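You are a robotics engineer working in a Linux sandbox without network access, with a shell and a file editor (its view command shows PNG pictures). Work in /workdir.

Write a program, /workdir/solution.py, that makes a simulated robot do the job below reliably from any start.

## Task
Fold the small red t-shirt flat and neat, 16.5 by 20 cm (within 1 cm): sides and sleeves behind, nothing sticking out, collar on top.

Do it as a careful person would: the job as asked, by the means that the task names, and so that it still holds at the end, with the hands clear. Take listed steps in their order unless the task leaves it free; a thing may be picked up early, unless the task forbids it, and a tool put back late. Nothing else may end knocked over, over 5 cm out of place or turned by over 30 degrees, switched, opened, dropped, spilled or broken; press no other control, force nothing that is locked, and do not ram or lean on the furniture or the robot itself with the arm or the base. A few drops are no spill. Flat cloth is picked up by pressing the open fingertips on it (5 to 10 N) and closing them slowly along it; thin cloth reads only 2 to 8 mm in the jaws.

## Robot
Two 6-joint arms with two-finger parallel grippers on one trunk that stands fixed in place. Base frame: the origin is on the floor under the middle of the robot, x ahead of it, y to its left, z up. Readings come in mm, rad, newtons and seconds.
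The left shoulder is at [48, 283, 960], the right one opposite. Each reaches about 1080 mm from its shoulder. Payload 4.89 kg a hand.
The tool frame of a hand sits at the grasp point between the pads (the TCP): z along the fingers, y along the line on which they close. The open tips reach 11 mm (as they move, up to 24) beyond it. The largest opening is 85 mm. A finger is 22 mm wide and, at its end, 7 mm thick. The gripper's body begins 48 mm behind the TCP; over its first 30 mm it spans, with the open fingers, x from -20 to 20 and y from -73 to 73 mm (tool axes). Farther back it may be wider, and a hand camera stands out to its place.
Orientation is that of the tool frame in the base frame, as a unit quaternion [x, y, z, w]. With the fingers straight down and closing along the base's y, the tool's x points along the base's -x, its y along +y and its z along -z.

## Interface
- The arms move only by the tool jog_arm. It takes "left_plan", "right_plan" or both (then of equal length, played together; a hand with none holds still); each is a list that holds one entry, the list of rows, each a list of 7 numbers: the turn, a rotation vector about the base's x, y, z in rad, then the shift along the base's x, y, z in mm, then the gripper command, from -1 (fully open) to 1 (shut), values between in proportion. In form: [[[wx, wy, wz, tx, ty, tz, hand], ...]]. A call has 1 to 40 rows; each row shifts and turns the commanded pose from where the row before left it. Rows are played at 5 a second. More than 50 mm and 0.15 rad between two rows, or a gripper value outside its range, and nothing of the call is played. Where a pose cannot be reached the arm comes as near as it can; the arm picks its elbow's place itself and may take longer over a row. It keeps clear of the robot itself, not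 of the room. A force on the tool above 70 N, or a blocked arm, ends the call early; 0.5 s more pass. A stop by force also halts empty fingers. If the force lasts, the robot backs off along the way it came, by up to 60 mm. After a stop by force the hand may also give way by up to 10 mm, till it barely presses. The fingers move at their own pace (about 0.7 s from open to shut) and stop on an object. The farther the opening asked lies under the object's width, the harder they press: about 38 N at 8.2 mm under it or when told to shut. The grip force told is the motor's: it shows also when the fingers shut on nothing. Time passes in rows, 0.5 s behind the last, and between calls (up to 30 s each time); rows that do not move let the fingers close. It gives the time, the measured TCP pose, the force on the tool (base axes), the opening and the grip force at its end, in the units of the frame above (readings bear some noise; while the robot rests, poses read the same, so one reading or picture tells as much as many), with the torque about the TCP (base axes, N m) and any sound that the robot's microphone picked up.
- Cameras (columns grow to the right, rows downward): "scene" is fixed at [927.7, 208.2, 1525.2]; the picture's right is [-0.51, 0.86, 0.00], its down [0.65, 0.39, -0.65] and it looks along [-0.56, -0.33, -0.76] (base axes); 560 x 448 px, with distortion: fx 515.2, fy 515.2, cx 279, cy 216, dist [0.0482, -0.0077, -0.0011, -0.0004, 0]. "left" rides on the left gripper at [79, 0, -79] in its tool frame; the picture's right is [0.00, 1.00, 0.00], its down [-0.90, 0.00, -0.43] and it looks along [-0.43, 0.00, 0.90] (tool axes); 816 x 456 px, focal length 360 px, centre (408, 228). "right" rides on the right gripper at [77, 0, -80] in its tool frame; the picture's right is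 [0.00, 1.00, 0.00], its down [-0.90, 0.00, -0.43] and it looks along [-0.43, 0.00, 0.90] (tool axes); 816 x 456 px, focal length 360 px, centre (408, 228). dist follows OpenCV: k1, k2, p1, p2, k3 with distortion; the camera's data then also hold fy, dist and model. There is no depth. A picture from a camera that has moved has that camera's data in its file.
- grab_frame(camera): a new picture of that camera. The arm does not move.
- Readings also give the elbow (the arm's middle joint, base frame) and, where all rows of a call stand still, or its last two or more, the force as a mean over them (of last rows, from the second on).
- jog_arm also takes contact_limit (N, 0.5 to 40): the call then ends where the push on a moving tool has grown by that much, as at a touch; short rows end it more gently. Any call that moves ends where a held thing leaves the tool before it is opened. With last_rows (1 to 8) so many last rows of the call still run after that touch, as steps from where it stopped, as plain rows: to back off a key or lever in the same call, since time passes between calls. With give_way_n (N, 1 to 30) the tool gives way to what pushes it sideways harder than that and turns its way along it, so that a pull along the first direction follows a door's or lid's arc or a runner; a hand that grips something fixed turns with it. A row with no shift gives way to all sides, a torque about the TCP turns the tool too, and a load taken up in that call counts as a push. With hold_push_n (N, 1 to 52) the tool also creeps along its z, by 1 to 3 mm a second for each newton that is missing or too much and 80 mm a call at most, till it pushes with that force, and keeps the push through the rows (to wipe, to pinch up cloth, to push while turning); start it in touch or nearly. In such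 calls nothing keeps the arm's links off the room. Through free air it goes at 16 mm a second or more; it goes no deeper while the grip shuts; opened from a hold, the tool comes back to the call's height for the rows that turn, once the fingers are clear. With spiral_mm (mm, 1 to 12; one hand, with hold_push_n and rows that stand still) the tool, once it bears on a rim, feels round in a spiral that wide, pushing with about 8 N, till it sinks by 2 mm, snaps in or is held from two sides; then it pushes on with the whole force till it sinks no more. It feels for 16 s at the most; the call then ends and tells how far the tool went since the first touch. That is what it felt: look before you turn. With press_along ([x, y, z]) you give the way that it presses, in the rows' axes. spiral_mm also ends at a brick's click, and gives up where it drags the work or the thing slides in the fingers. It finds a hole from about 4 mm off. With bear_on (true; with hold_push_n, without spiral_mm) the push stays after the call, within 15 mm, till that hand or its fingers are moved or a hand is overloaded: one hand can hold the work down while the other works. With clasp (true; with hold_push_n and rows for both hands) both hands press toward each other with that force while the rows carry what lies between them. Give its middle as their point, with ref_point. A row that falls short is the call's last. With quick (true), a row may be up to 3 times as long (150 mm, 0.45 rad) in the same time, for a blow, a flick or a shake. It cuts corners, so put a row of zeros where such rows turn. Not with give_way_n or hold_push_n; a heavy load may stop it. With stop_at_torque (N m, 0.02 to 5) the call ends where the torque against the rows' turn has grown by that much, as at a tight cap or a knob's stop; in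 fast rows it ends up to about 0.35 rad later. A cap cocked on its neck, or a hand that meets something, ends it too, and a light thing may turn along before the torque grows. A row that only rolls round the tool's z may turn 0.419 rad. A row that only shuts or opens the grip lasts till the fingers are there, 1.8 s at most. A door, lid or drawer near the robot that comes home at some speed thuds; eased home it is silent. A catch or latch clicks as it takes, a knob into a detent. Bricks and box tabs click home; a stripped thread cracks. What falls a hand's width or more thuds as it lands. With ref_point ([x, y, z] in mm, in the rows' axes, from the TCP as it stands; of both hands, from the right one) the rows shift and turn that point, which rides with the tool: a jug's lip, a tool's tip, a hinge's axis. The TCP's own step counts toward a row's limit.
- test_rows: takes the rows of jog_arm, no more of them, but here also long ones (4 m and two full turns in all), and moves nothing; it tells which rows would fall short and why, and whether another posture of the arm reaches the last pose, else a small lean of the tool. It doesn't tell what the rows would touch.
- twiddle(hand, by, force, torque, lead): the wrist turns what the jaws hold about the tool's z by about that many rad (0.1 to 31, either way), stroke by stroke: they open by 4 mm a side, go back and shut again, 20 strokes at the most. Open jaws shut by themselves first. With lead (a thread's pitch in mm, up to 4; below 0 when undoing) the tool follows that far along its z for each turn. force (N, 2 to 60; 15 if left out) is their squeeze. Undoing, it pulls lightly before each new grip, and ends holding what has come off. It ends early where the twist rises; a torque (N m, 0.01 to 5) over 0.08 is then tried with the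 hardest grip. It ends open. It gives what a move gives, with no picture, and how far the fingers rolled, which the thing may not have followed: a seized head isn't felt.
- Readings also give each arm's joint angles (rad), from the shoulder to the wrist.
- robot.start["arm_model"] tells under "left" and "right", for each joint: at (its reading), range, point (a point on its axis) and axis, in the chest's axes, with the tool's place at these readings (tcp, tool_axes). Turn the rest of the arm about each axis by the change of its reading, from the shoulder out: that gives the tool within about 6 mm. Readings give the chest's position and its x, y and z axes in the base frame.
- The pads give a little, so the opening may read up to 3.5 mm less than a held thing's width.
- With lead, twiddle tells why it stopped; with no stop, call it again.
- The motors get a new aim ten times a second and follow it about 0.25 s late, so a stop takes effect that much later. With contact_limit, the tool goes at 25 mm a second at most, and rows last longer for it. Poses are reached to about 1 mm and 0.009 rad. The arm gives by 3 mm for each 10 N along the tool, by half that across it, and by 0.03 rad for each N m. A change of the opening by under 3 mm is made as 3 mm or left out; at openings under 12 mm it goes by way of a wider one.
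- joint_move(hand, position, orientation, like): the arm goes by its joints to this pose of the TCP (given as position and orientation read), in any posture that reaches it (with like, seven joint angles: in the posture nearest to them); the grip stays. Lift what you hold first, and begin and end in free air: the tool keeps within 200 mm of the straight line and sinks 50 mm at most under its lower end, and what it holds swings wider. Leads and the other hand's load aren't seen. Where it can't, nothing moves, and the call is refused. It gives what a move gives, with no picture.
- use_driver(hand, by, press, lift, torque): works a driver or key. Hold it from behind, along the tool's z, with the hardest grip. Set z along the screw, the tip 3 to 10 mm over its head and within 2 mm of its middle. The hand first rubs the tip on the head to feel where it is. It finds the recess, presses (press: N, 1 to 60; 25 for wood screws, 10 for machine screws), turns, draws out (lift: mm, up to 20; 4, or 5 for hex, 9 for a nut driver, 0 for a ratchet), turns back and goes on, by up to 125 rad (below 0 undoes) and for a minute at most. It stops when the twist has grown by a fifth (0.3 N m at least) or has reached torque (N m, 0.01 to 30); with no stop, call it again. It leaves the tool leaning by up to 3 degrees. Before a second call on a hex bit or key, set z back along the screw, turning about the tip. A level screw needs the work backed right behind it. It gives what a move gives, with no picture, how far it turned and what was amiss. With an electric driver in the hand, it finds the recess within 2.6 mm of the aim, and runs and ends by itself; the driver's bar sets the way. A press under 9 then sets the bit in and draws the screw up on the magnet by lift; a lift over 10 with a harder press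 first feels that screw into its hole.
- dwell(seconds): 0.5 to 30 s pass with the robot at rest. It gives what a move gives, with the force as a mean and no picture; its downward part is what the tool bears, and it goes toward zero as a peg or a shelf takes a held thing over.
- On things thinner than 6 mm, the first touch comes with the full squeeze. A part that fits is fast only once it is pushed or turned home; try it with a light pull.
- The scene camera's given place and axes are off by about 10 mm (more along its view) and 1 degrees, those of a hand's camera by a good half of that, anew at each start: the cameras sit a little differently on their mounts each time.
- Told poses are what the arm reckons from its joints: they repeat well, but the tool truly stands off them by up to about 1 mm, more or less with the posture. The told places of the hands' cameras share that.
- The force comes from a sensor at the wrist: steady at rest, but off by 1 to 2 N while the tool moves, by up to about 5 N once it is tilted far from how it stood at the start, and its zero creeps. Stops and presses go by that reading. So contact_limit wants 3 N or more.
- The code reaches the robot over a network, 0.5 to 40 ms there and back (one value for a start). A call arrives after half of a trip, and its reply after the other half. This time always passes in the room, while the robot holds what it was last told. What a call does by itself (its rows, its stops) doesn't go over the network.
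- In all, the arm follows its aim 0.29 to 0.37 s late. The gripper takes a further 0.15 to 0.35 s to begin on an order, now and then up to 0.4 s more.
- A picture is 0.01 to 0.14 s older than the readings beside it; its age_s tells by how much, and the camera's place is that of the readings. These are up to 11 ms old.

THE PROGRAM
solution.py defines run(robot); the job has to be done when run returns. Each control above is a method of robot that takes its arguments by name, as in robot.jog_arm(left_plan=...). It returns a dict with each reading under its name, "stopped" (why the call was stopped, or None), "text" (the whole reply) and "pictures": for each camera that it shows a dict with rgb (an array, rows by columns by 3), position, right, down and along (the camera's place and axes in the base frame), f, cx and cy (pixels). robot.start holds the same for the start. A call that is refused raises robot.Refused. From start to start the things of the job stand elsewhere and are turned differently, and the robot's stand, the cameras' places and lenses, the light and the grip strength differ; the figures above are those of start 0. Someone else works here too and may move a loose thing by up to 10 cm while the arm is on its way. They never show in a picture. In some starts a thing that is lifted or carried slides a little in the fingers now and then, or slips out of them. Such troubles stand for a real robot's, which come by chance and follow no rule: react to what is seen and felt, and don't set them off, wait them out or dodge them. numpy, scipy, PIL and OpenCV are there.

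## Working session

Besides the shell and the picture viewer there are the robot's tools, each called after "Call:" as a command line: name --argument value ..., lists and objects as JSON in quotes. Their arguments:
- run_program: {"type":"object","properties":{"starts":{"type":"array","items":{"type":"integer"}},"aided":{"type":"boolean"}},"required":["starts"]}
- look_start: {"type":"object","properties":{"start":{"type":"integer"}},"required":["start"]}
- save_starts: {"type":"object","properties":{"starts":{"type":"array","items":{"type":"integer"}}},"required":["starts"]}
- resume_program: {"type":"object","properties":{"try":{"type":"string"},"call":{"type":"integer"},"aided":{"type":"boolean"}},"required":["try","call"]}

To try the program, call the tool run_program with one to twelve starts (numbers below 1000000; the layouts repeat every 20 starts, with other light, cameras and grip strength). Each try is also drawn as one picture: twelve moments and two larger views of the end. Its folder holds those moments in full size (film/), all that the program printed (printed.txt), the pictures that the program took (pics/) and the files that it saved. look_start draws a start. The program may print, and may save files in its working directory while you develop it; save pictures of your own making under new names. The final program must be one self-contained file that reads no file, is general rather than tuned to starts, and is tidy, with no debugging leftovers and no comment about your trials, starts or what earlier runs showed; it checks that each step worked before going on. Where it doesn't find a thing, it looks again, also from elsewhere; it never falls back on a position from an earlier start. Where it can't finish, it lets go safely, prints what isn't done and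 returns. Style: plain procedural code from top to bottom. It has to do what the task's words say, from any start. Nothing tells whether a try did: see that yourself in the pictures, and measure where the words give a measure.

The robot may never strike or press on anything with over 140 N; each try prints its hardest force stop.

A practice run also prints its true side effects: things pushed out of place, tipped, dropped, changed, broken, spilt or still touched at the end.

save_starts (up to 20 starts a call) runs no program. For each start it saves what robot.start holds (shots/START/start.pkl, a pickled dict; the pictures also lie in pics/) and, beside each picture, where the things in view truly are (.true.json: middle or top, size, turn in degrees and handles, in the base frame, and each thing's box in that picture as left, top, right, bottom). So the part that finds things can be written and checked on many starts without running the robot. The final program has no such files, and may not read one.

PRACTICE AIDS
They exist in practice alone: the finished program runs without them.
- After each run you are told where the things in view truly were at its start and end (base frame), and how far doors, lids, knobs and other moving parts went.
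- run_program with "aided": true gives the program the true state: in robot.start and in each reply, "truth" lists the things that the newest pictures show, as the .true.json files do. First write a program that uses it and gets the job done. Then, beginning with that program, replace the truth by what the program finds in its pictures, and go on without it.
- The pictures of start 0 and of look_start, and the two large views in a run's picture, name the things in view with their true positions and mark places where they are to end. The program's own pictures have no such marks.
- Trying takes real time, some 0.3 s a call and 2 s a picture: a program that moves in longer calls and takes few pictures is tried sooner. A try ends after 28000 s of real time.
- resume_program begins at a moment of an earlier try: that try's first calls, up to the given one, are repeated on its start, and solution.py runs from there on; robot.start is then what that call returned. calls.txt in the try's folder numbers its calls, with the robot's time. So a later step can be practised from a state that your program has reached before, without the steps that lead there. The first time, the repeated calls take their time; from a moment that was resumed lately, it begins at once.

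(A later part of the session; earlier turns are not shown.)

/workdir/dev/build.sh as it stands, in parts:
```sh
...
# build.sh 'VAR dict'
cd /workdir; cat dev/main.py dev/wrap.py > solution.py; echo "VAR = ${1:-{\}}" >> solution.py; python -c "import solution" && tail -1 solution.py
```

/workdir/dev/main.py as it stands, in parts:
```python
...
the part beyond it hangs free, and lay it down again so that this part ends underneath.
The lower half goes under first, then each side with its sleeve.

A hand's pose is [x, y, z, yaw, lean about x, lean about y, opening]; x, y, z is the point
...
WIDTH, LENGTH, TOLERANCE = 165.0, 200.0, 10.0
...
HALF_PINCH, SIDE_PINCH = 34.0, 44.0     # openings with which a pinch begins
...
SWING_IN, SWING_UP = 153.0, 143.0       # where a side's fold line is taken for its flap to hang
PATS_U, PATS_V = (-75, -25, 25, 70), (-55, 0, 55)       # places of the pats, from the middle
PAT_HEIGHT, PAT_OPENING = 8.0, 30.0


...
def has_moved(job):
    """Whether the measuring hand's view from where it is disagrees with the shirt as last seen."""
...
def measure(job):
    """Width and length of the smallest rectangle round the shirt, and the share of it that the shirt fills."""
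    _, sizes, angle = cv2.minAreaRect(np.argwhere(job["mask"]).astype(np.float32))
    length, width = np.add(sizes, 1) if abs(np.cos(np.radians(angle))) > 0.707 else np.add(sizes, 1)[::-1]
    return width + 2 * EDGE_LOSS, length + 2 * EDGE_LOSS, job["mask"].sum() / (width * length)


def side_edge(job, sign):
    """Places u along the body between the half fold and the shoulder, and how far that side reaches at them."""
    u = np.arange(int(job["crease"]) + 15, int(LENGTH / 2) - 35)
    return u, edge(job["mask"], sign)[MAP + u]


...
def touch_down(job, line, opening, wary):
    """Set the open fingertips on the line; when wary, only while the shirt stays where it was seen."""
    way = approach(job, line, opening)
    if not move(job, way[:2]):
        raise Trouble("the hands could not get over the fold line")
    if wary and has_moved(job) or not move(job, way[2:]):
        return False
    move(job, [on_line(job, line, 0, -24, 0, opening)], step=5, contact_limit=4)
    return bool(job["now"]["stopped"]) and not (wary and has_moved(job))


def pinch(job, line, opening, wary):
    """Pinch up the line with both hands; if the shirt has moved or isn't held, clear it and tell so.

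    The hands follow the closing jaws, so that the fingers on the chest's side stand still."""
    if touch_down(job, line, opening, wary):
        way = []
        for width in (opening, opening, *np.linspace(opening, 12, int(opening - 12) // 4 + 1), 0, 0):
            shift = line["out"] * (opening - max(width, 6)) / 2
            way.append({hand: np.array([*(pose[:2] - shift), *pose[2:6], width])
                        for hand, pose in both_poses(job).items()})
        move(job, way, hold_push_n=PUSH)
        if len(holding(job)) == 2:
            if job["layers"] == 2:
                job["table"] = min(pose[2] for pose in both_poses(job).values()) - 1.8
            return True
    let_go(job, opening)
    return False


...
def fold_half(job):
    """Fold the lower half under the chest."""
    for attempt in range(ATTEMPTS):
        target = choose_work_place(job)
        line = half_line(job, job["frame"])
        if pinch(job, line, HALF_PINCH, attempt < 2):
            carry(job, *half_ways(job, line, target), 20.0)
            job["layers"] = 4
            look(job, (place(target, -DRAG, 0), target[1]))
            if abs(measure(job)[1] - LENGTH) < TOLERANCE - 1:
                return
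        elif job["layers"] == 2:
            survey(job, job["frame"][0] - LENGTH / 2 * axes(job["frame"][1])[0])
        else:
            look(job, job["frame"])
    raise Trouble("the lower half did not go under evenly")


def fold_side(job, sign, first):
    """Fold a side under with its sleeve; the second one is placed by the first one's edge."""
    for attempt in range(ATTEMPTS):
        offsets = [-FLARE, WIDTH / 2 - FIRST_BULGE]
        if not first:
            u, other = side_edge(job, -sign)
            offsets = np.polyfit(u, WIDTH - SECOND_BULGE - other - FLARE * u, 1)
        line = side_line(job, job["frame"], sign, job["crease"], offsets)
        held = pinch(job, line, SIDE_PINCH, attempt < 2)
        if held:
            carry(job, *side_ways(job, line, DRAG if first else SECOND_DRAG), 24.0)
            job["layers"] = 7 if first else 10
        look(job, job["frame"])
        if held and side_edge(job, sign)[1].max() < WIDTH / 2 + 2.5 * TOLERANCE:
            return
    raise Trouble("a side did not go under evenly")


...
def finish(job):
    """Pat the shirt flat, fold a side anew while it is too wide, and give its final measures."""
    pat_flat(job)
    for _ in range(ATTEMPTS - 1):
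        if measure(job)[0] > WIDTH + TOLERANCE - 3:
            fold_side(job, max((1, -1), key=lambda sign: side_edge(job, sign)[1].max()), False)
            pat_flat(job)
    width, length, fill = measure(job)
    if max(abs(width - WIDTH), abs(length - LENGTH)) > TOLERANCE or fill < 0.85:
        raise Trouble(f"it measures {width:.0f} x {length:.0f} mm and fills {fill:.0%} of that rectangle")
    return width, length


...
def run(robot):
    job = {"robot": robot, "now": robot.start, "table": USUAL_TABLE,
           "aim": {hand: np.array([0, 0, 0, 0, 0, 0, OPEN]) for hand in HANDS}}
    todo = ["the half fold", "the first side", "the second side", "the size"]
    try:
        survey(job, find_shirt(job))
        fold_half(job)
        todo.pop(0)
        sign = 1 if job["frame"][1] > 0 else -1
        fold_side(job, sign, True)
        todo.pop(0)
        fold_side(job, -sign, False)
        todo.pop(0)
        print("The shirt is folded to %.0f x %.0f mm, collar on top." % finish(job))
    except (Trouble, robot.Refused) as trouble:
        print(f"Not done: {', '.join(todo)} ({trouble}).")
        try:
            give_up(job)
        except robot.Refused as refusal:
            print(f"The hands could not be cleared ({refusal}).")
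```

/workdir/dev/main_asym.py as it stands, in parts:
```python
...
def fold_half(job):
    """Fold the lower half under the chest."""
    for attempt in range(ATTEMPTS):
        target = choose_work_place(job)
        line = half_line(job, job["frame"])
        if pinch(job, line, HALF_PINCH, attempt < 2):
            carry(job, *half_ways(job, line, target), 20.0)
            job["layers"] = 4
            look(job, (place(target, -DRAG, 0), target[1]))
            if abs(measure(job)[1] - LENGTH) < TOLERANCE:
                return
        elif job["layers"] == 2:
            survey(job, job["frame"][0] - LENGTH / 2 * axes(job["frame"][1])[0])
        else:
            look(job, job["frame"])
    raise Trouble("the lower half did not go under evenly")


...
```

View /workdir/pics/t2.png

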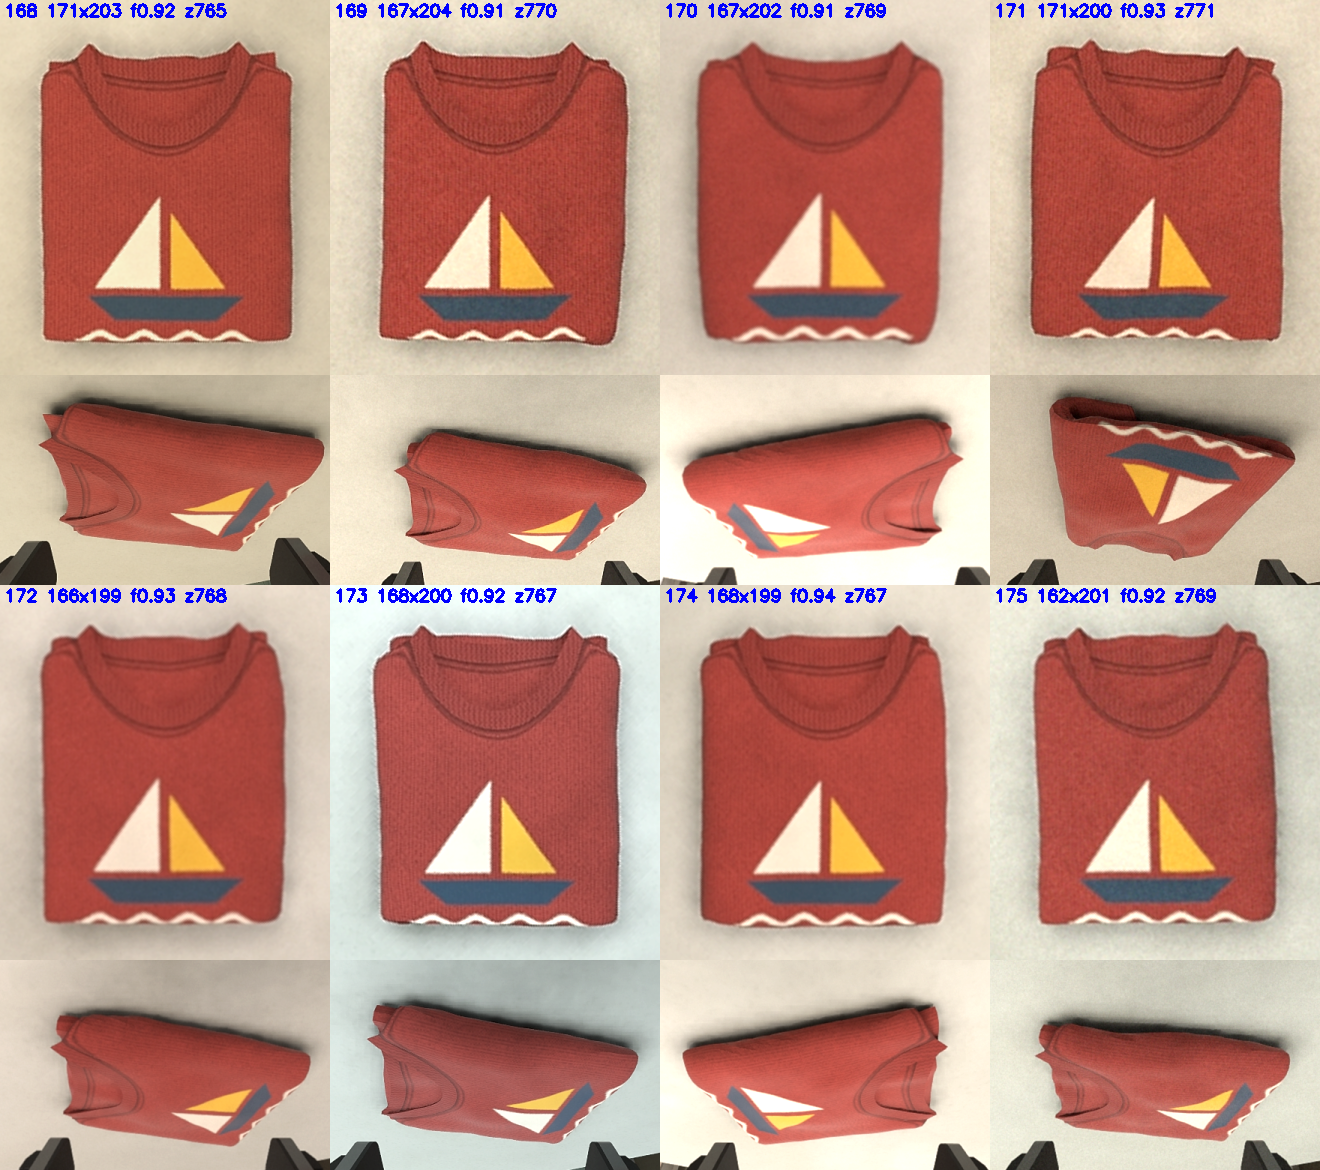

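```bash
cd /workdir && python - <<'EOF'
s=open('dev/main.py').read()
def rep(a,b):
    global s
    assert s.count(a)==1,(s.count(a),a); s=s.replace(a,b)
rep("if abs(measure(job)[1] - LENGTH) < TOLERANCE - 1:","if abs(measure(job)[1] - LENGTH) < TOLERANCE:")
rep("The lower half goes under first, then each side with its sleeve.\n","The lower half goes under first, then each side with its sleeve. At the end the shirt is patted\nflat and measured, and a side is folded anew if it is too wide.\n")
rep("PAT_HEIGHT, PAT_OPENING = 8.0, 30.0\n","PAT_HEIGHT, PAT_OPENING = 8.0, 30.0     # the fingertips' height and opening in a pat\n")
rep("PATS_U, PATS_V = (-75, -25, 25, 70), (-55, 0, 55)       # places of the pats, from the middle","PATS_U, PATS_V = (-75, -25, 25, 70), (-55, 0, 55)   # places of the pats, from the middle")
rep("pinch(job, line, HALF_PINCH, attempt < 2)","pinch(job, line, HALF_PINCH, wary=attempt < 2)")
rep("pinch(job, line, SIDE_PINCH, attempt < 2)","pinch(job, line, SIDE_PINCH, wary=attempt < 2)")
rep("if wary and has_moved(job) or not","if (wary and has_moved(job)) or not")
rep("fold_side(job, sign, True)","fold_side(job, sign, first=True)")
rep("fold_side(job, -sign, False)","fold_side(job, -sign, first=False)")
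rep("side_edge(job, sign)[1].max()), False)","side_edge(job, sign)[1].max()), first=False)")
rep('''    """Pinch up the line with both hands; if the shirt has moved or isn't held, clear it and tell so.

    The hands follow the closing jaws, so that the fingers on the chest's side stand still."""''','''    """Pinch up the line with both hands; if the shirt has moved or isn't held, clear it and tell so.

    The hands follow the closing jaws, so that the fingers on the chest's side stand still.
    The first pinch also tells the table's height by touch."""''')
open('dev/main.py','w').write(s)
EOF
cp dev/main.py solution.py; python -m pyflakes solution.py 2>&1 | head; python -c "import solution"; awk 'length>120' solution.py | wc -l; wc -l solution.py; md5sum solution.py; cat dev/viz.py | head -30
```

```text
python3.13: No module named pyflakes
0
638 solution.py
e85a5068bbfc0a606ba5b219993a8795  solution.py
import numpy as np, cv2, json, sys, glob, os
def load(f):
    p=json.load(open(f[:-4]+'.json')); p={k:(np.array(v) if isinstance(v,list) else v) for k,v in p.items()}
    p['rgb']=cv2.imread(f)[:,:,::-1].copy(); return p
def project(p,P):
    d=P-p['position']; z=d@p['along']; z=np.where(z>1,z,np.nan); x=d@p['right']/z; y=d@p['down']/z
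    if 'dist' in p:
        k1,k2,p1,p2,k3=p['dist']; r=x*x+y*y; g=1+k1*r+k2*r*r+k3*r**3
        x,y=x*g+2*p1*x*y+p2*(r+2*x*x),y*g+p1*(r+2*y*y)+2*p2*x*y
    return np.stack([p['f']*x+p['cx'],p.get('fy',p['f'])*y+p['cy']],-1)
def ortho(p,c,yaw=0,half=(280,280),z=743,s=1.5,grid=50):
    u=np.array([np.cos(yaw),np.sin(yaw),0]); v=np.array([-u[1],u[0],0])
    a=half[0]-np.arange(int(2*half[0]*s))/s; b=half[1]-np.arange(int(2*half[1]*s))/s
    P=np.array([c[0],c[1],z])+a[:,None,None]*u+b[None,:,None]*v
    q=np.nan_to_num(project(p,P),nan=-1).astype(np.float32)
    im=cv2.remap(p['rgb'][:,:,::-1].copy(),q[...,0],q[...,1],cv2.INTER_CUBIC)
    if grid:
        for x in range(-500,501,grid):
            for y in range(-500,501,grid):
                cv2.drawMarker(im,(int((half[1]-y)*s),int((half[0]-x)*s)),(255,255,0) if x or y else (0,255,0),cv2.MARKER_CROSS,5,1)
    return im
```

Call:
run_program --starts '[1000,1001,1002,1003,1004,1005,1006,1007,1008,1009,1010,1011]' --aided false

```text
start 1000: the program ran to its end; ended at 131 s after 52 calls; force stops 0; side effects: none; picture: runs/019_start1000/film.png
truly, at the start (base frame, mm): small red t-shirt middle [567.0, 31.0, 742.0], its own corners (two of the hem, then the upper outer ends) [[333.0, 132.0, 742.0], [401.0, -162.0, 742.0], [717.0, -171.0, 743.0], [613.0, 278.0, 743.0]], the middle of its top edge [742.0, 71.0, 742.0], 100% lying open
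truly, at the end (base frame, mm): small red t-shirt middle [528.0, 15.0, 751.0], its own corners (two of the hem, then the upper outer ends) [[581.0, 78.0, 742.0], [594.0, 68.0, 742.0], [508.0, 47.0, 749.0], [553.0, 1.0, 741.0]], the middle of its top edge [603.0, 83.0, 747.0], 28% lying open
The shirt is folded to 168 x 208 mm, collar on top.

start 1001: the program ran to its end; ended at 128 s after 52 calls; force stops 0; side effects: none; picture: runs/019_start1001/film.png
truly, at the start (base frame, mm): small red t-shirt middle [596.0, -98.0, 742.0], its own corners (two of the hem, then the upper outer ends) [[390.0, 52.0, 742.0], [391.0, -249.0, 742.0], [698.0, -328.0, 743.0], [696.0, 133.0, 743.0]], the middle of its top edge [776.0, -97.0, 742.0], 100% lying open
truly, at the end (base frame, mm): small red t-shirt middle [557.0, -89.0, 750.0], its own corners (two of the hem, then the upper outer ends) [[627.0, -137.0, 742.0], [619.0, -155.0, 741.0], [580.0, -71.0, 741.0], [538.0, -123.0, 749.0]], the middle of its top edge [633.0, -157.0, 750.0], 28% lying open
The shirt is folded to 168 x 208 mm, collar on top.

start 1002: the program ran to its end; ended at 131 s after 52 calls; force stops 0; side effects: none; picture: runs/019_start1002/film.png
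truly, at the start (base frame, mm): small red t-shirt middle [473.0, -41.0, 742.0], its own corners (two of the hem, then the upper outer ends) [[264.0, 104.0, 742.0], [272.0, -197.0, 742.0], [580.0, -268.0, 743.0], [567.0, 192.0, 743.0]], the middle of its top edge [653.0, -36.0, 742.0], 100% lying open; yellow gumdrop middle [950.0, -185.0, 750.0], turned 0.0 degrees; red gumdrop middle [1005.0, -185.0, 750.0], turned 0.0 degrees; gingerbread side middle [1010.0, -108.0, 775.0], turned 0.0 degrees
truly, at the end (base frame, mm): small red t-shirt middle [433.0, -27.0, 751.0], its own corners (two of the hem, then the upper outer ends) [[508.0, -75.0, 742.0], [483.0, -100.0, 741.0], [455.0, -7.0, 741.0], [432.0, -44.0, 749.0]], the middle of its top edge [506.0, -96.0, 750.0], 28% lying open
The shirt is folded to 168 x 205 mm, collar on top.

start 1003: the program ran to its end; ended at 129 s after 52 calls; force stops 0; side effects: none; picture: runs/019_start1003/film.png
truly, at the start (base frame, mm): small red t-shirt middle [489.0, 60.0, 742.0], its own corners (two of the hem, then the upper outer ends) [[252.0, 154.0, 742.0], [329.0, -138.0, 742.0], [645.0, -137.0, 743.0], [528.0, 308.0, 743.0]], the middle of its top edge [663.0, 106.0, 742.0], 100% lying open; yellow gumdrop middle [950.0, -135.0, 750.0], turned 0.0 degrees; red gumdrop middle [1005.0, -135.0, 750.0], turned 0.0 degrees; gingerbread side middle [1010.0, -58.0, 775.0], turned 0.0 degrees; gingerbread side middle [1010.0, -13.0, 775.0], turned 0.0 degrees
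truly, at the end (base frame, mm): small red t-shirt middle [446.0, 46.0, 751.0], its own corners (two of the hem, then the upper outer ends) [[490.0, 115.0, 741.0], [507.0, 100.0, 743.0], [437.0, 72.0, 749.0], [471.0, 27.0, 741.0]], the middle of its top edge [523.0, 114.0, 743.0], 28% lying open
The shirt is folded to 166 x 208 mm, collar on top.

start 1004: the program ran to its end; ended at 127 s after 52 calls; force stops 0; side effects: none; picture: runs/019_start1004/film.png
truly, at the start (base frame, mm): small red t-shirt middle [488.0, 40.0, 742.0], its own corners (two of the hem, then the upper outer ends) [[262.0, 157.0, 742.0], [308.0, -140.0, 742.0], [622.0, -173.0, 743.0], [553.0, 282.0, 743.0]], the middle of its top edge [666.0, 67.0, 742.0], 100% lying open; yellow gumdrop middle [950.0, -185.0, 750.0], turned 0.0 degrees
truly, at the end (base frame, mm): small red t-shirt middle [456.0, 26.0, 751.0], its own corners (two of the hem, then the upper outer ends) [[508.0, 101.0, 742.0], [534.0, 61.0, 746.0], [449.0, 43.0, 749.0], [472.0, 9.0, 741.0]], the middle of its top edge [531.0, 90.0, 745.0], 28% lying open
The shirt is folded to 170 x 204 mm, collar on top.

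start 1005: the program ran to its end; ended at 132 s after 52 calls; force stops 0; side effects: none; picture: runs/019_start1005/film.png
truly, at the start (base frame, mm): small red t-shirt middle [496.0, 41.0, 742.0], its own corners (two of the hem, then the upper outer ends) [[277.0, 171.0, 742.0], [307.0, -129.0, 742.0], [619.0, -178.0, 743.0], [573.0, 280.0, 743.0]], the middle of its top edge [675.0, 59.0, 742.0], 100% lying open
truly, at the end (base frame, mm): small red t-shirt middle [465.0, 29.0, 751.0], its own corners (two of the hem, then the upper outer ends) [[522.0, 108.0, 742.0], [540.0, 76.0, 746.0], [459.0, 68.0, 749.0], [464.0, 22.0, 741.0]], the middle of its top edge [537.0, 98.0, 751.0], 28% lying open
The shirt is folded to 171 x 208 mm, collar on top.

start 1006: the program ran to its end; ended at 130 s after 52 calls; force stops 0; side effects: none; picture: runs/019_start1006/film.png
truly, at the start (base frame, mm): small red t-shirt middle [487.0, 9.0, 742.0], its own corners (two of the hem, then the upper outer ends) [[294.0, 175.0, 742.0], [271.0, -125.0, 742.0], [570.0, -228.0, 743.0], [605.0, 231.0, 743.0]], the middle of its top edge [666.0, -4.0, 742.0], 100% lying open; yellow gumdrop middle [950.0, -185.0, 750.0], turned 0.0 degrees; red gumdrop middle [1005.0, -185.0, 750.0], turned 0.0 degrees; gingerbread side middle [1010.0, -108.0, 775.0], turned 0.0 degrees; gingerbread side middle [1010.0, -63.0, 775.0], turned 0.0 degrees
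truly, at the end (base frame, mm): small red t-shirt middle [447.0, 21.0, 751.0], its own corners (two of the hem, then the upper outer ends) [[512.0, -27.0, 741.0], [503.0, -56.0, 741.0], [483.0, 38.0, 741.0], [432.0, 6.0, 749.0]], the middle of its top edge [520.0, -48.0, 749.0], 28% lying open
The shirt is folded to 167 x 206 mm, collar on top.

start 1007: the program ran to its end; ended at 186 s after 69 calls; force stops 0; side effects: none; picture: runs/019_start1007/film.png
truly, at the start (base frame, mm): small red t-shirt middle [547.0, 98.0, 742.0], its own corners (two of the hem, then the upper outer ends) [[299.0, 151.0, 742.0], [422.0, -124.0, 742.0], [734.0, -71.0, 743.0], [545.0, 349.0, 743.0]], the middle of its top edge [712.0, 172.0, 742.0], 100% lying open
truly, at the end (base frame, mm): small red t-shirt middle [513.0, 84.0, 751.0], its own corners (two of the hem, then the upper outer ends) [[569.0, 155.0, 742.0], [575.0, 129.0, 742.0], [500.0, 127.0, 749.0], [535.0, 64.0, 741.0]], the middle of its top edge [583.0, 152.0, 748.0], 28% lying open
The shirt is folded to 170 x 204 mm, collar on top.

start 1008: the program ran to its end; ended at 132 s after 52 calls; force stops 0; side effects: none; picture: runs/019_start1008/film.png
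truly, at the start (base frame, mm): small red t-shirt middle [500.0, -15.0, 742.0], its own corners (two of the hem, then the upper outer ends) [[305.0, 149.0, 742.0], [286.0, -151.0, 742.0], [586.0, -251.0, 743.0], [615.0, 209.0, 743.0]], the middle of its top edge [680.0, -26.0, 742.0], 100% lying open; yellow gumdrop middle [950.0, -185.0, 750.0], turned 0.0 degrees; red gumdrop middle [1005.0, -185.0, 750.0], turned 0.0 degrees; gingerbread side middle [1010.0, -108.0, 775.0], turned 0.0 degrees
truly, at the end (base frame, mm): small red t-shirt middle [467.0, -6.0, 751.0], its own corners (two of the hem, then the upper outer ends) [[551.0, -57.0, 742.0], [523.0, -71.0, 741.0], [493.0, 16.0, 741.0], [455.0, -23.0, 749.0]], the middle of its top edge [539.0, -76.0, 753.0], 27% lying open
The shirt is folded to 164 x 204 mm, collar on top.

start 1009: the program ran to its end; ended at 133 s after 52 calls; force stops 0; side effects: none; picture: runs/019_start1009/film.png
truly, at the start (base frame, mm): small red t-shirt middle [480.0, -66.0, 742.0], its own corners (two of the hem, then the upper outer ends) [[262.0, 65.0, 742.0], [290.0, -234.0, 742.0], [601.0, -286.0, 743.0], [559.0, 173.0, 743.0]], the middle of its top edge [659.0, -49.0, 742.0], 100% lying open; red gumdrop middle [1005.0, -235.0, 750.0], turned 0.0 degrees
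truly, at the end (base frame, mm): small red t-shirt middle [443.0, -55.0, 750.0], its own corners (two of the hem, then the upper outer ends) [[528.0, -104.0, 741.0], [492.0, -126.0, 744.0], [477.0, -35.0, 741.0], [428.0, -92.0, 749.0]], the middle of its top edge [514.0, -125.0, 747.0], 29% lying open
The shirt is folded to 171 x 205 mm, collar on top.

start 1010: the program ran to its end; ended at 131 s after 52 calls; force stops 0; side effects: none; picture: runs/019_start1010/film.png
truly, at the start (base frame, mm): small red t-shirt middle [552.0, 120.0, 742.0], its own corners (two of the hem, then the upper outer ends) [[346.0, 269.0, 742.0], [348.0, -32.0, 742.0], [655.0, -110.0, 743.0], [651.0, 351.0, 743.0]], the middle of its top edge [732.0, 121.0, 742.0], 100% lying open
truly, at the end (base frame, mm): small red t-shirt middle [520.0, 109.0, 751.0], its own corners (two of the hem, then the upper outer ends) [[569.0, 184.0, 742.0], [576.0, 169.0, 742.0], [515.0, 132.0, 745.0], [537.0, 88.0, 741.0]], the middle of its top edge [595.0, 176.0, 748.0], 28% lying open
The shirt is folded to 168 x 207 mm, collar on top.

start 1011: the program ran to its end; ended at 129 s after 52 calls; force stops 0; side effects: none; picture: runs/019_start1011/film.png
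truly, at the start (base frame, mm): small red t-shirt middle [466.0, -1.0, 742.0], its own corners (two of the hem, then the upper outer ends) [[239.0, 113.0, 742.0], [289.0, -184.0, 742.0], [604.0, -212.0, 743.0], [527.0, 242.0, 743.0]], the middle of its top edge [643.0, 29.0, 742.0], 100% lying open; yellow gumdrop middle [950.0, -135.0, 750.0], turned 0.0 degrees
truly, at the end (base frame, mm): small red t-shirt middle [432.0, -16.0, 751.0], its own corners (two of the hem, then the upper outer ends) [[481.0, 57.0, 742.0], [509.0, 28.0, 741.0], [423.0, 24.0, 749.0], [451.0, -33.0, 741.0]], the middle of its top edge [503.0, 55.0, 748.0], 28% lying open
The shirt is folded to 172 x 204 mm, collar on top.
```

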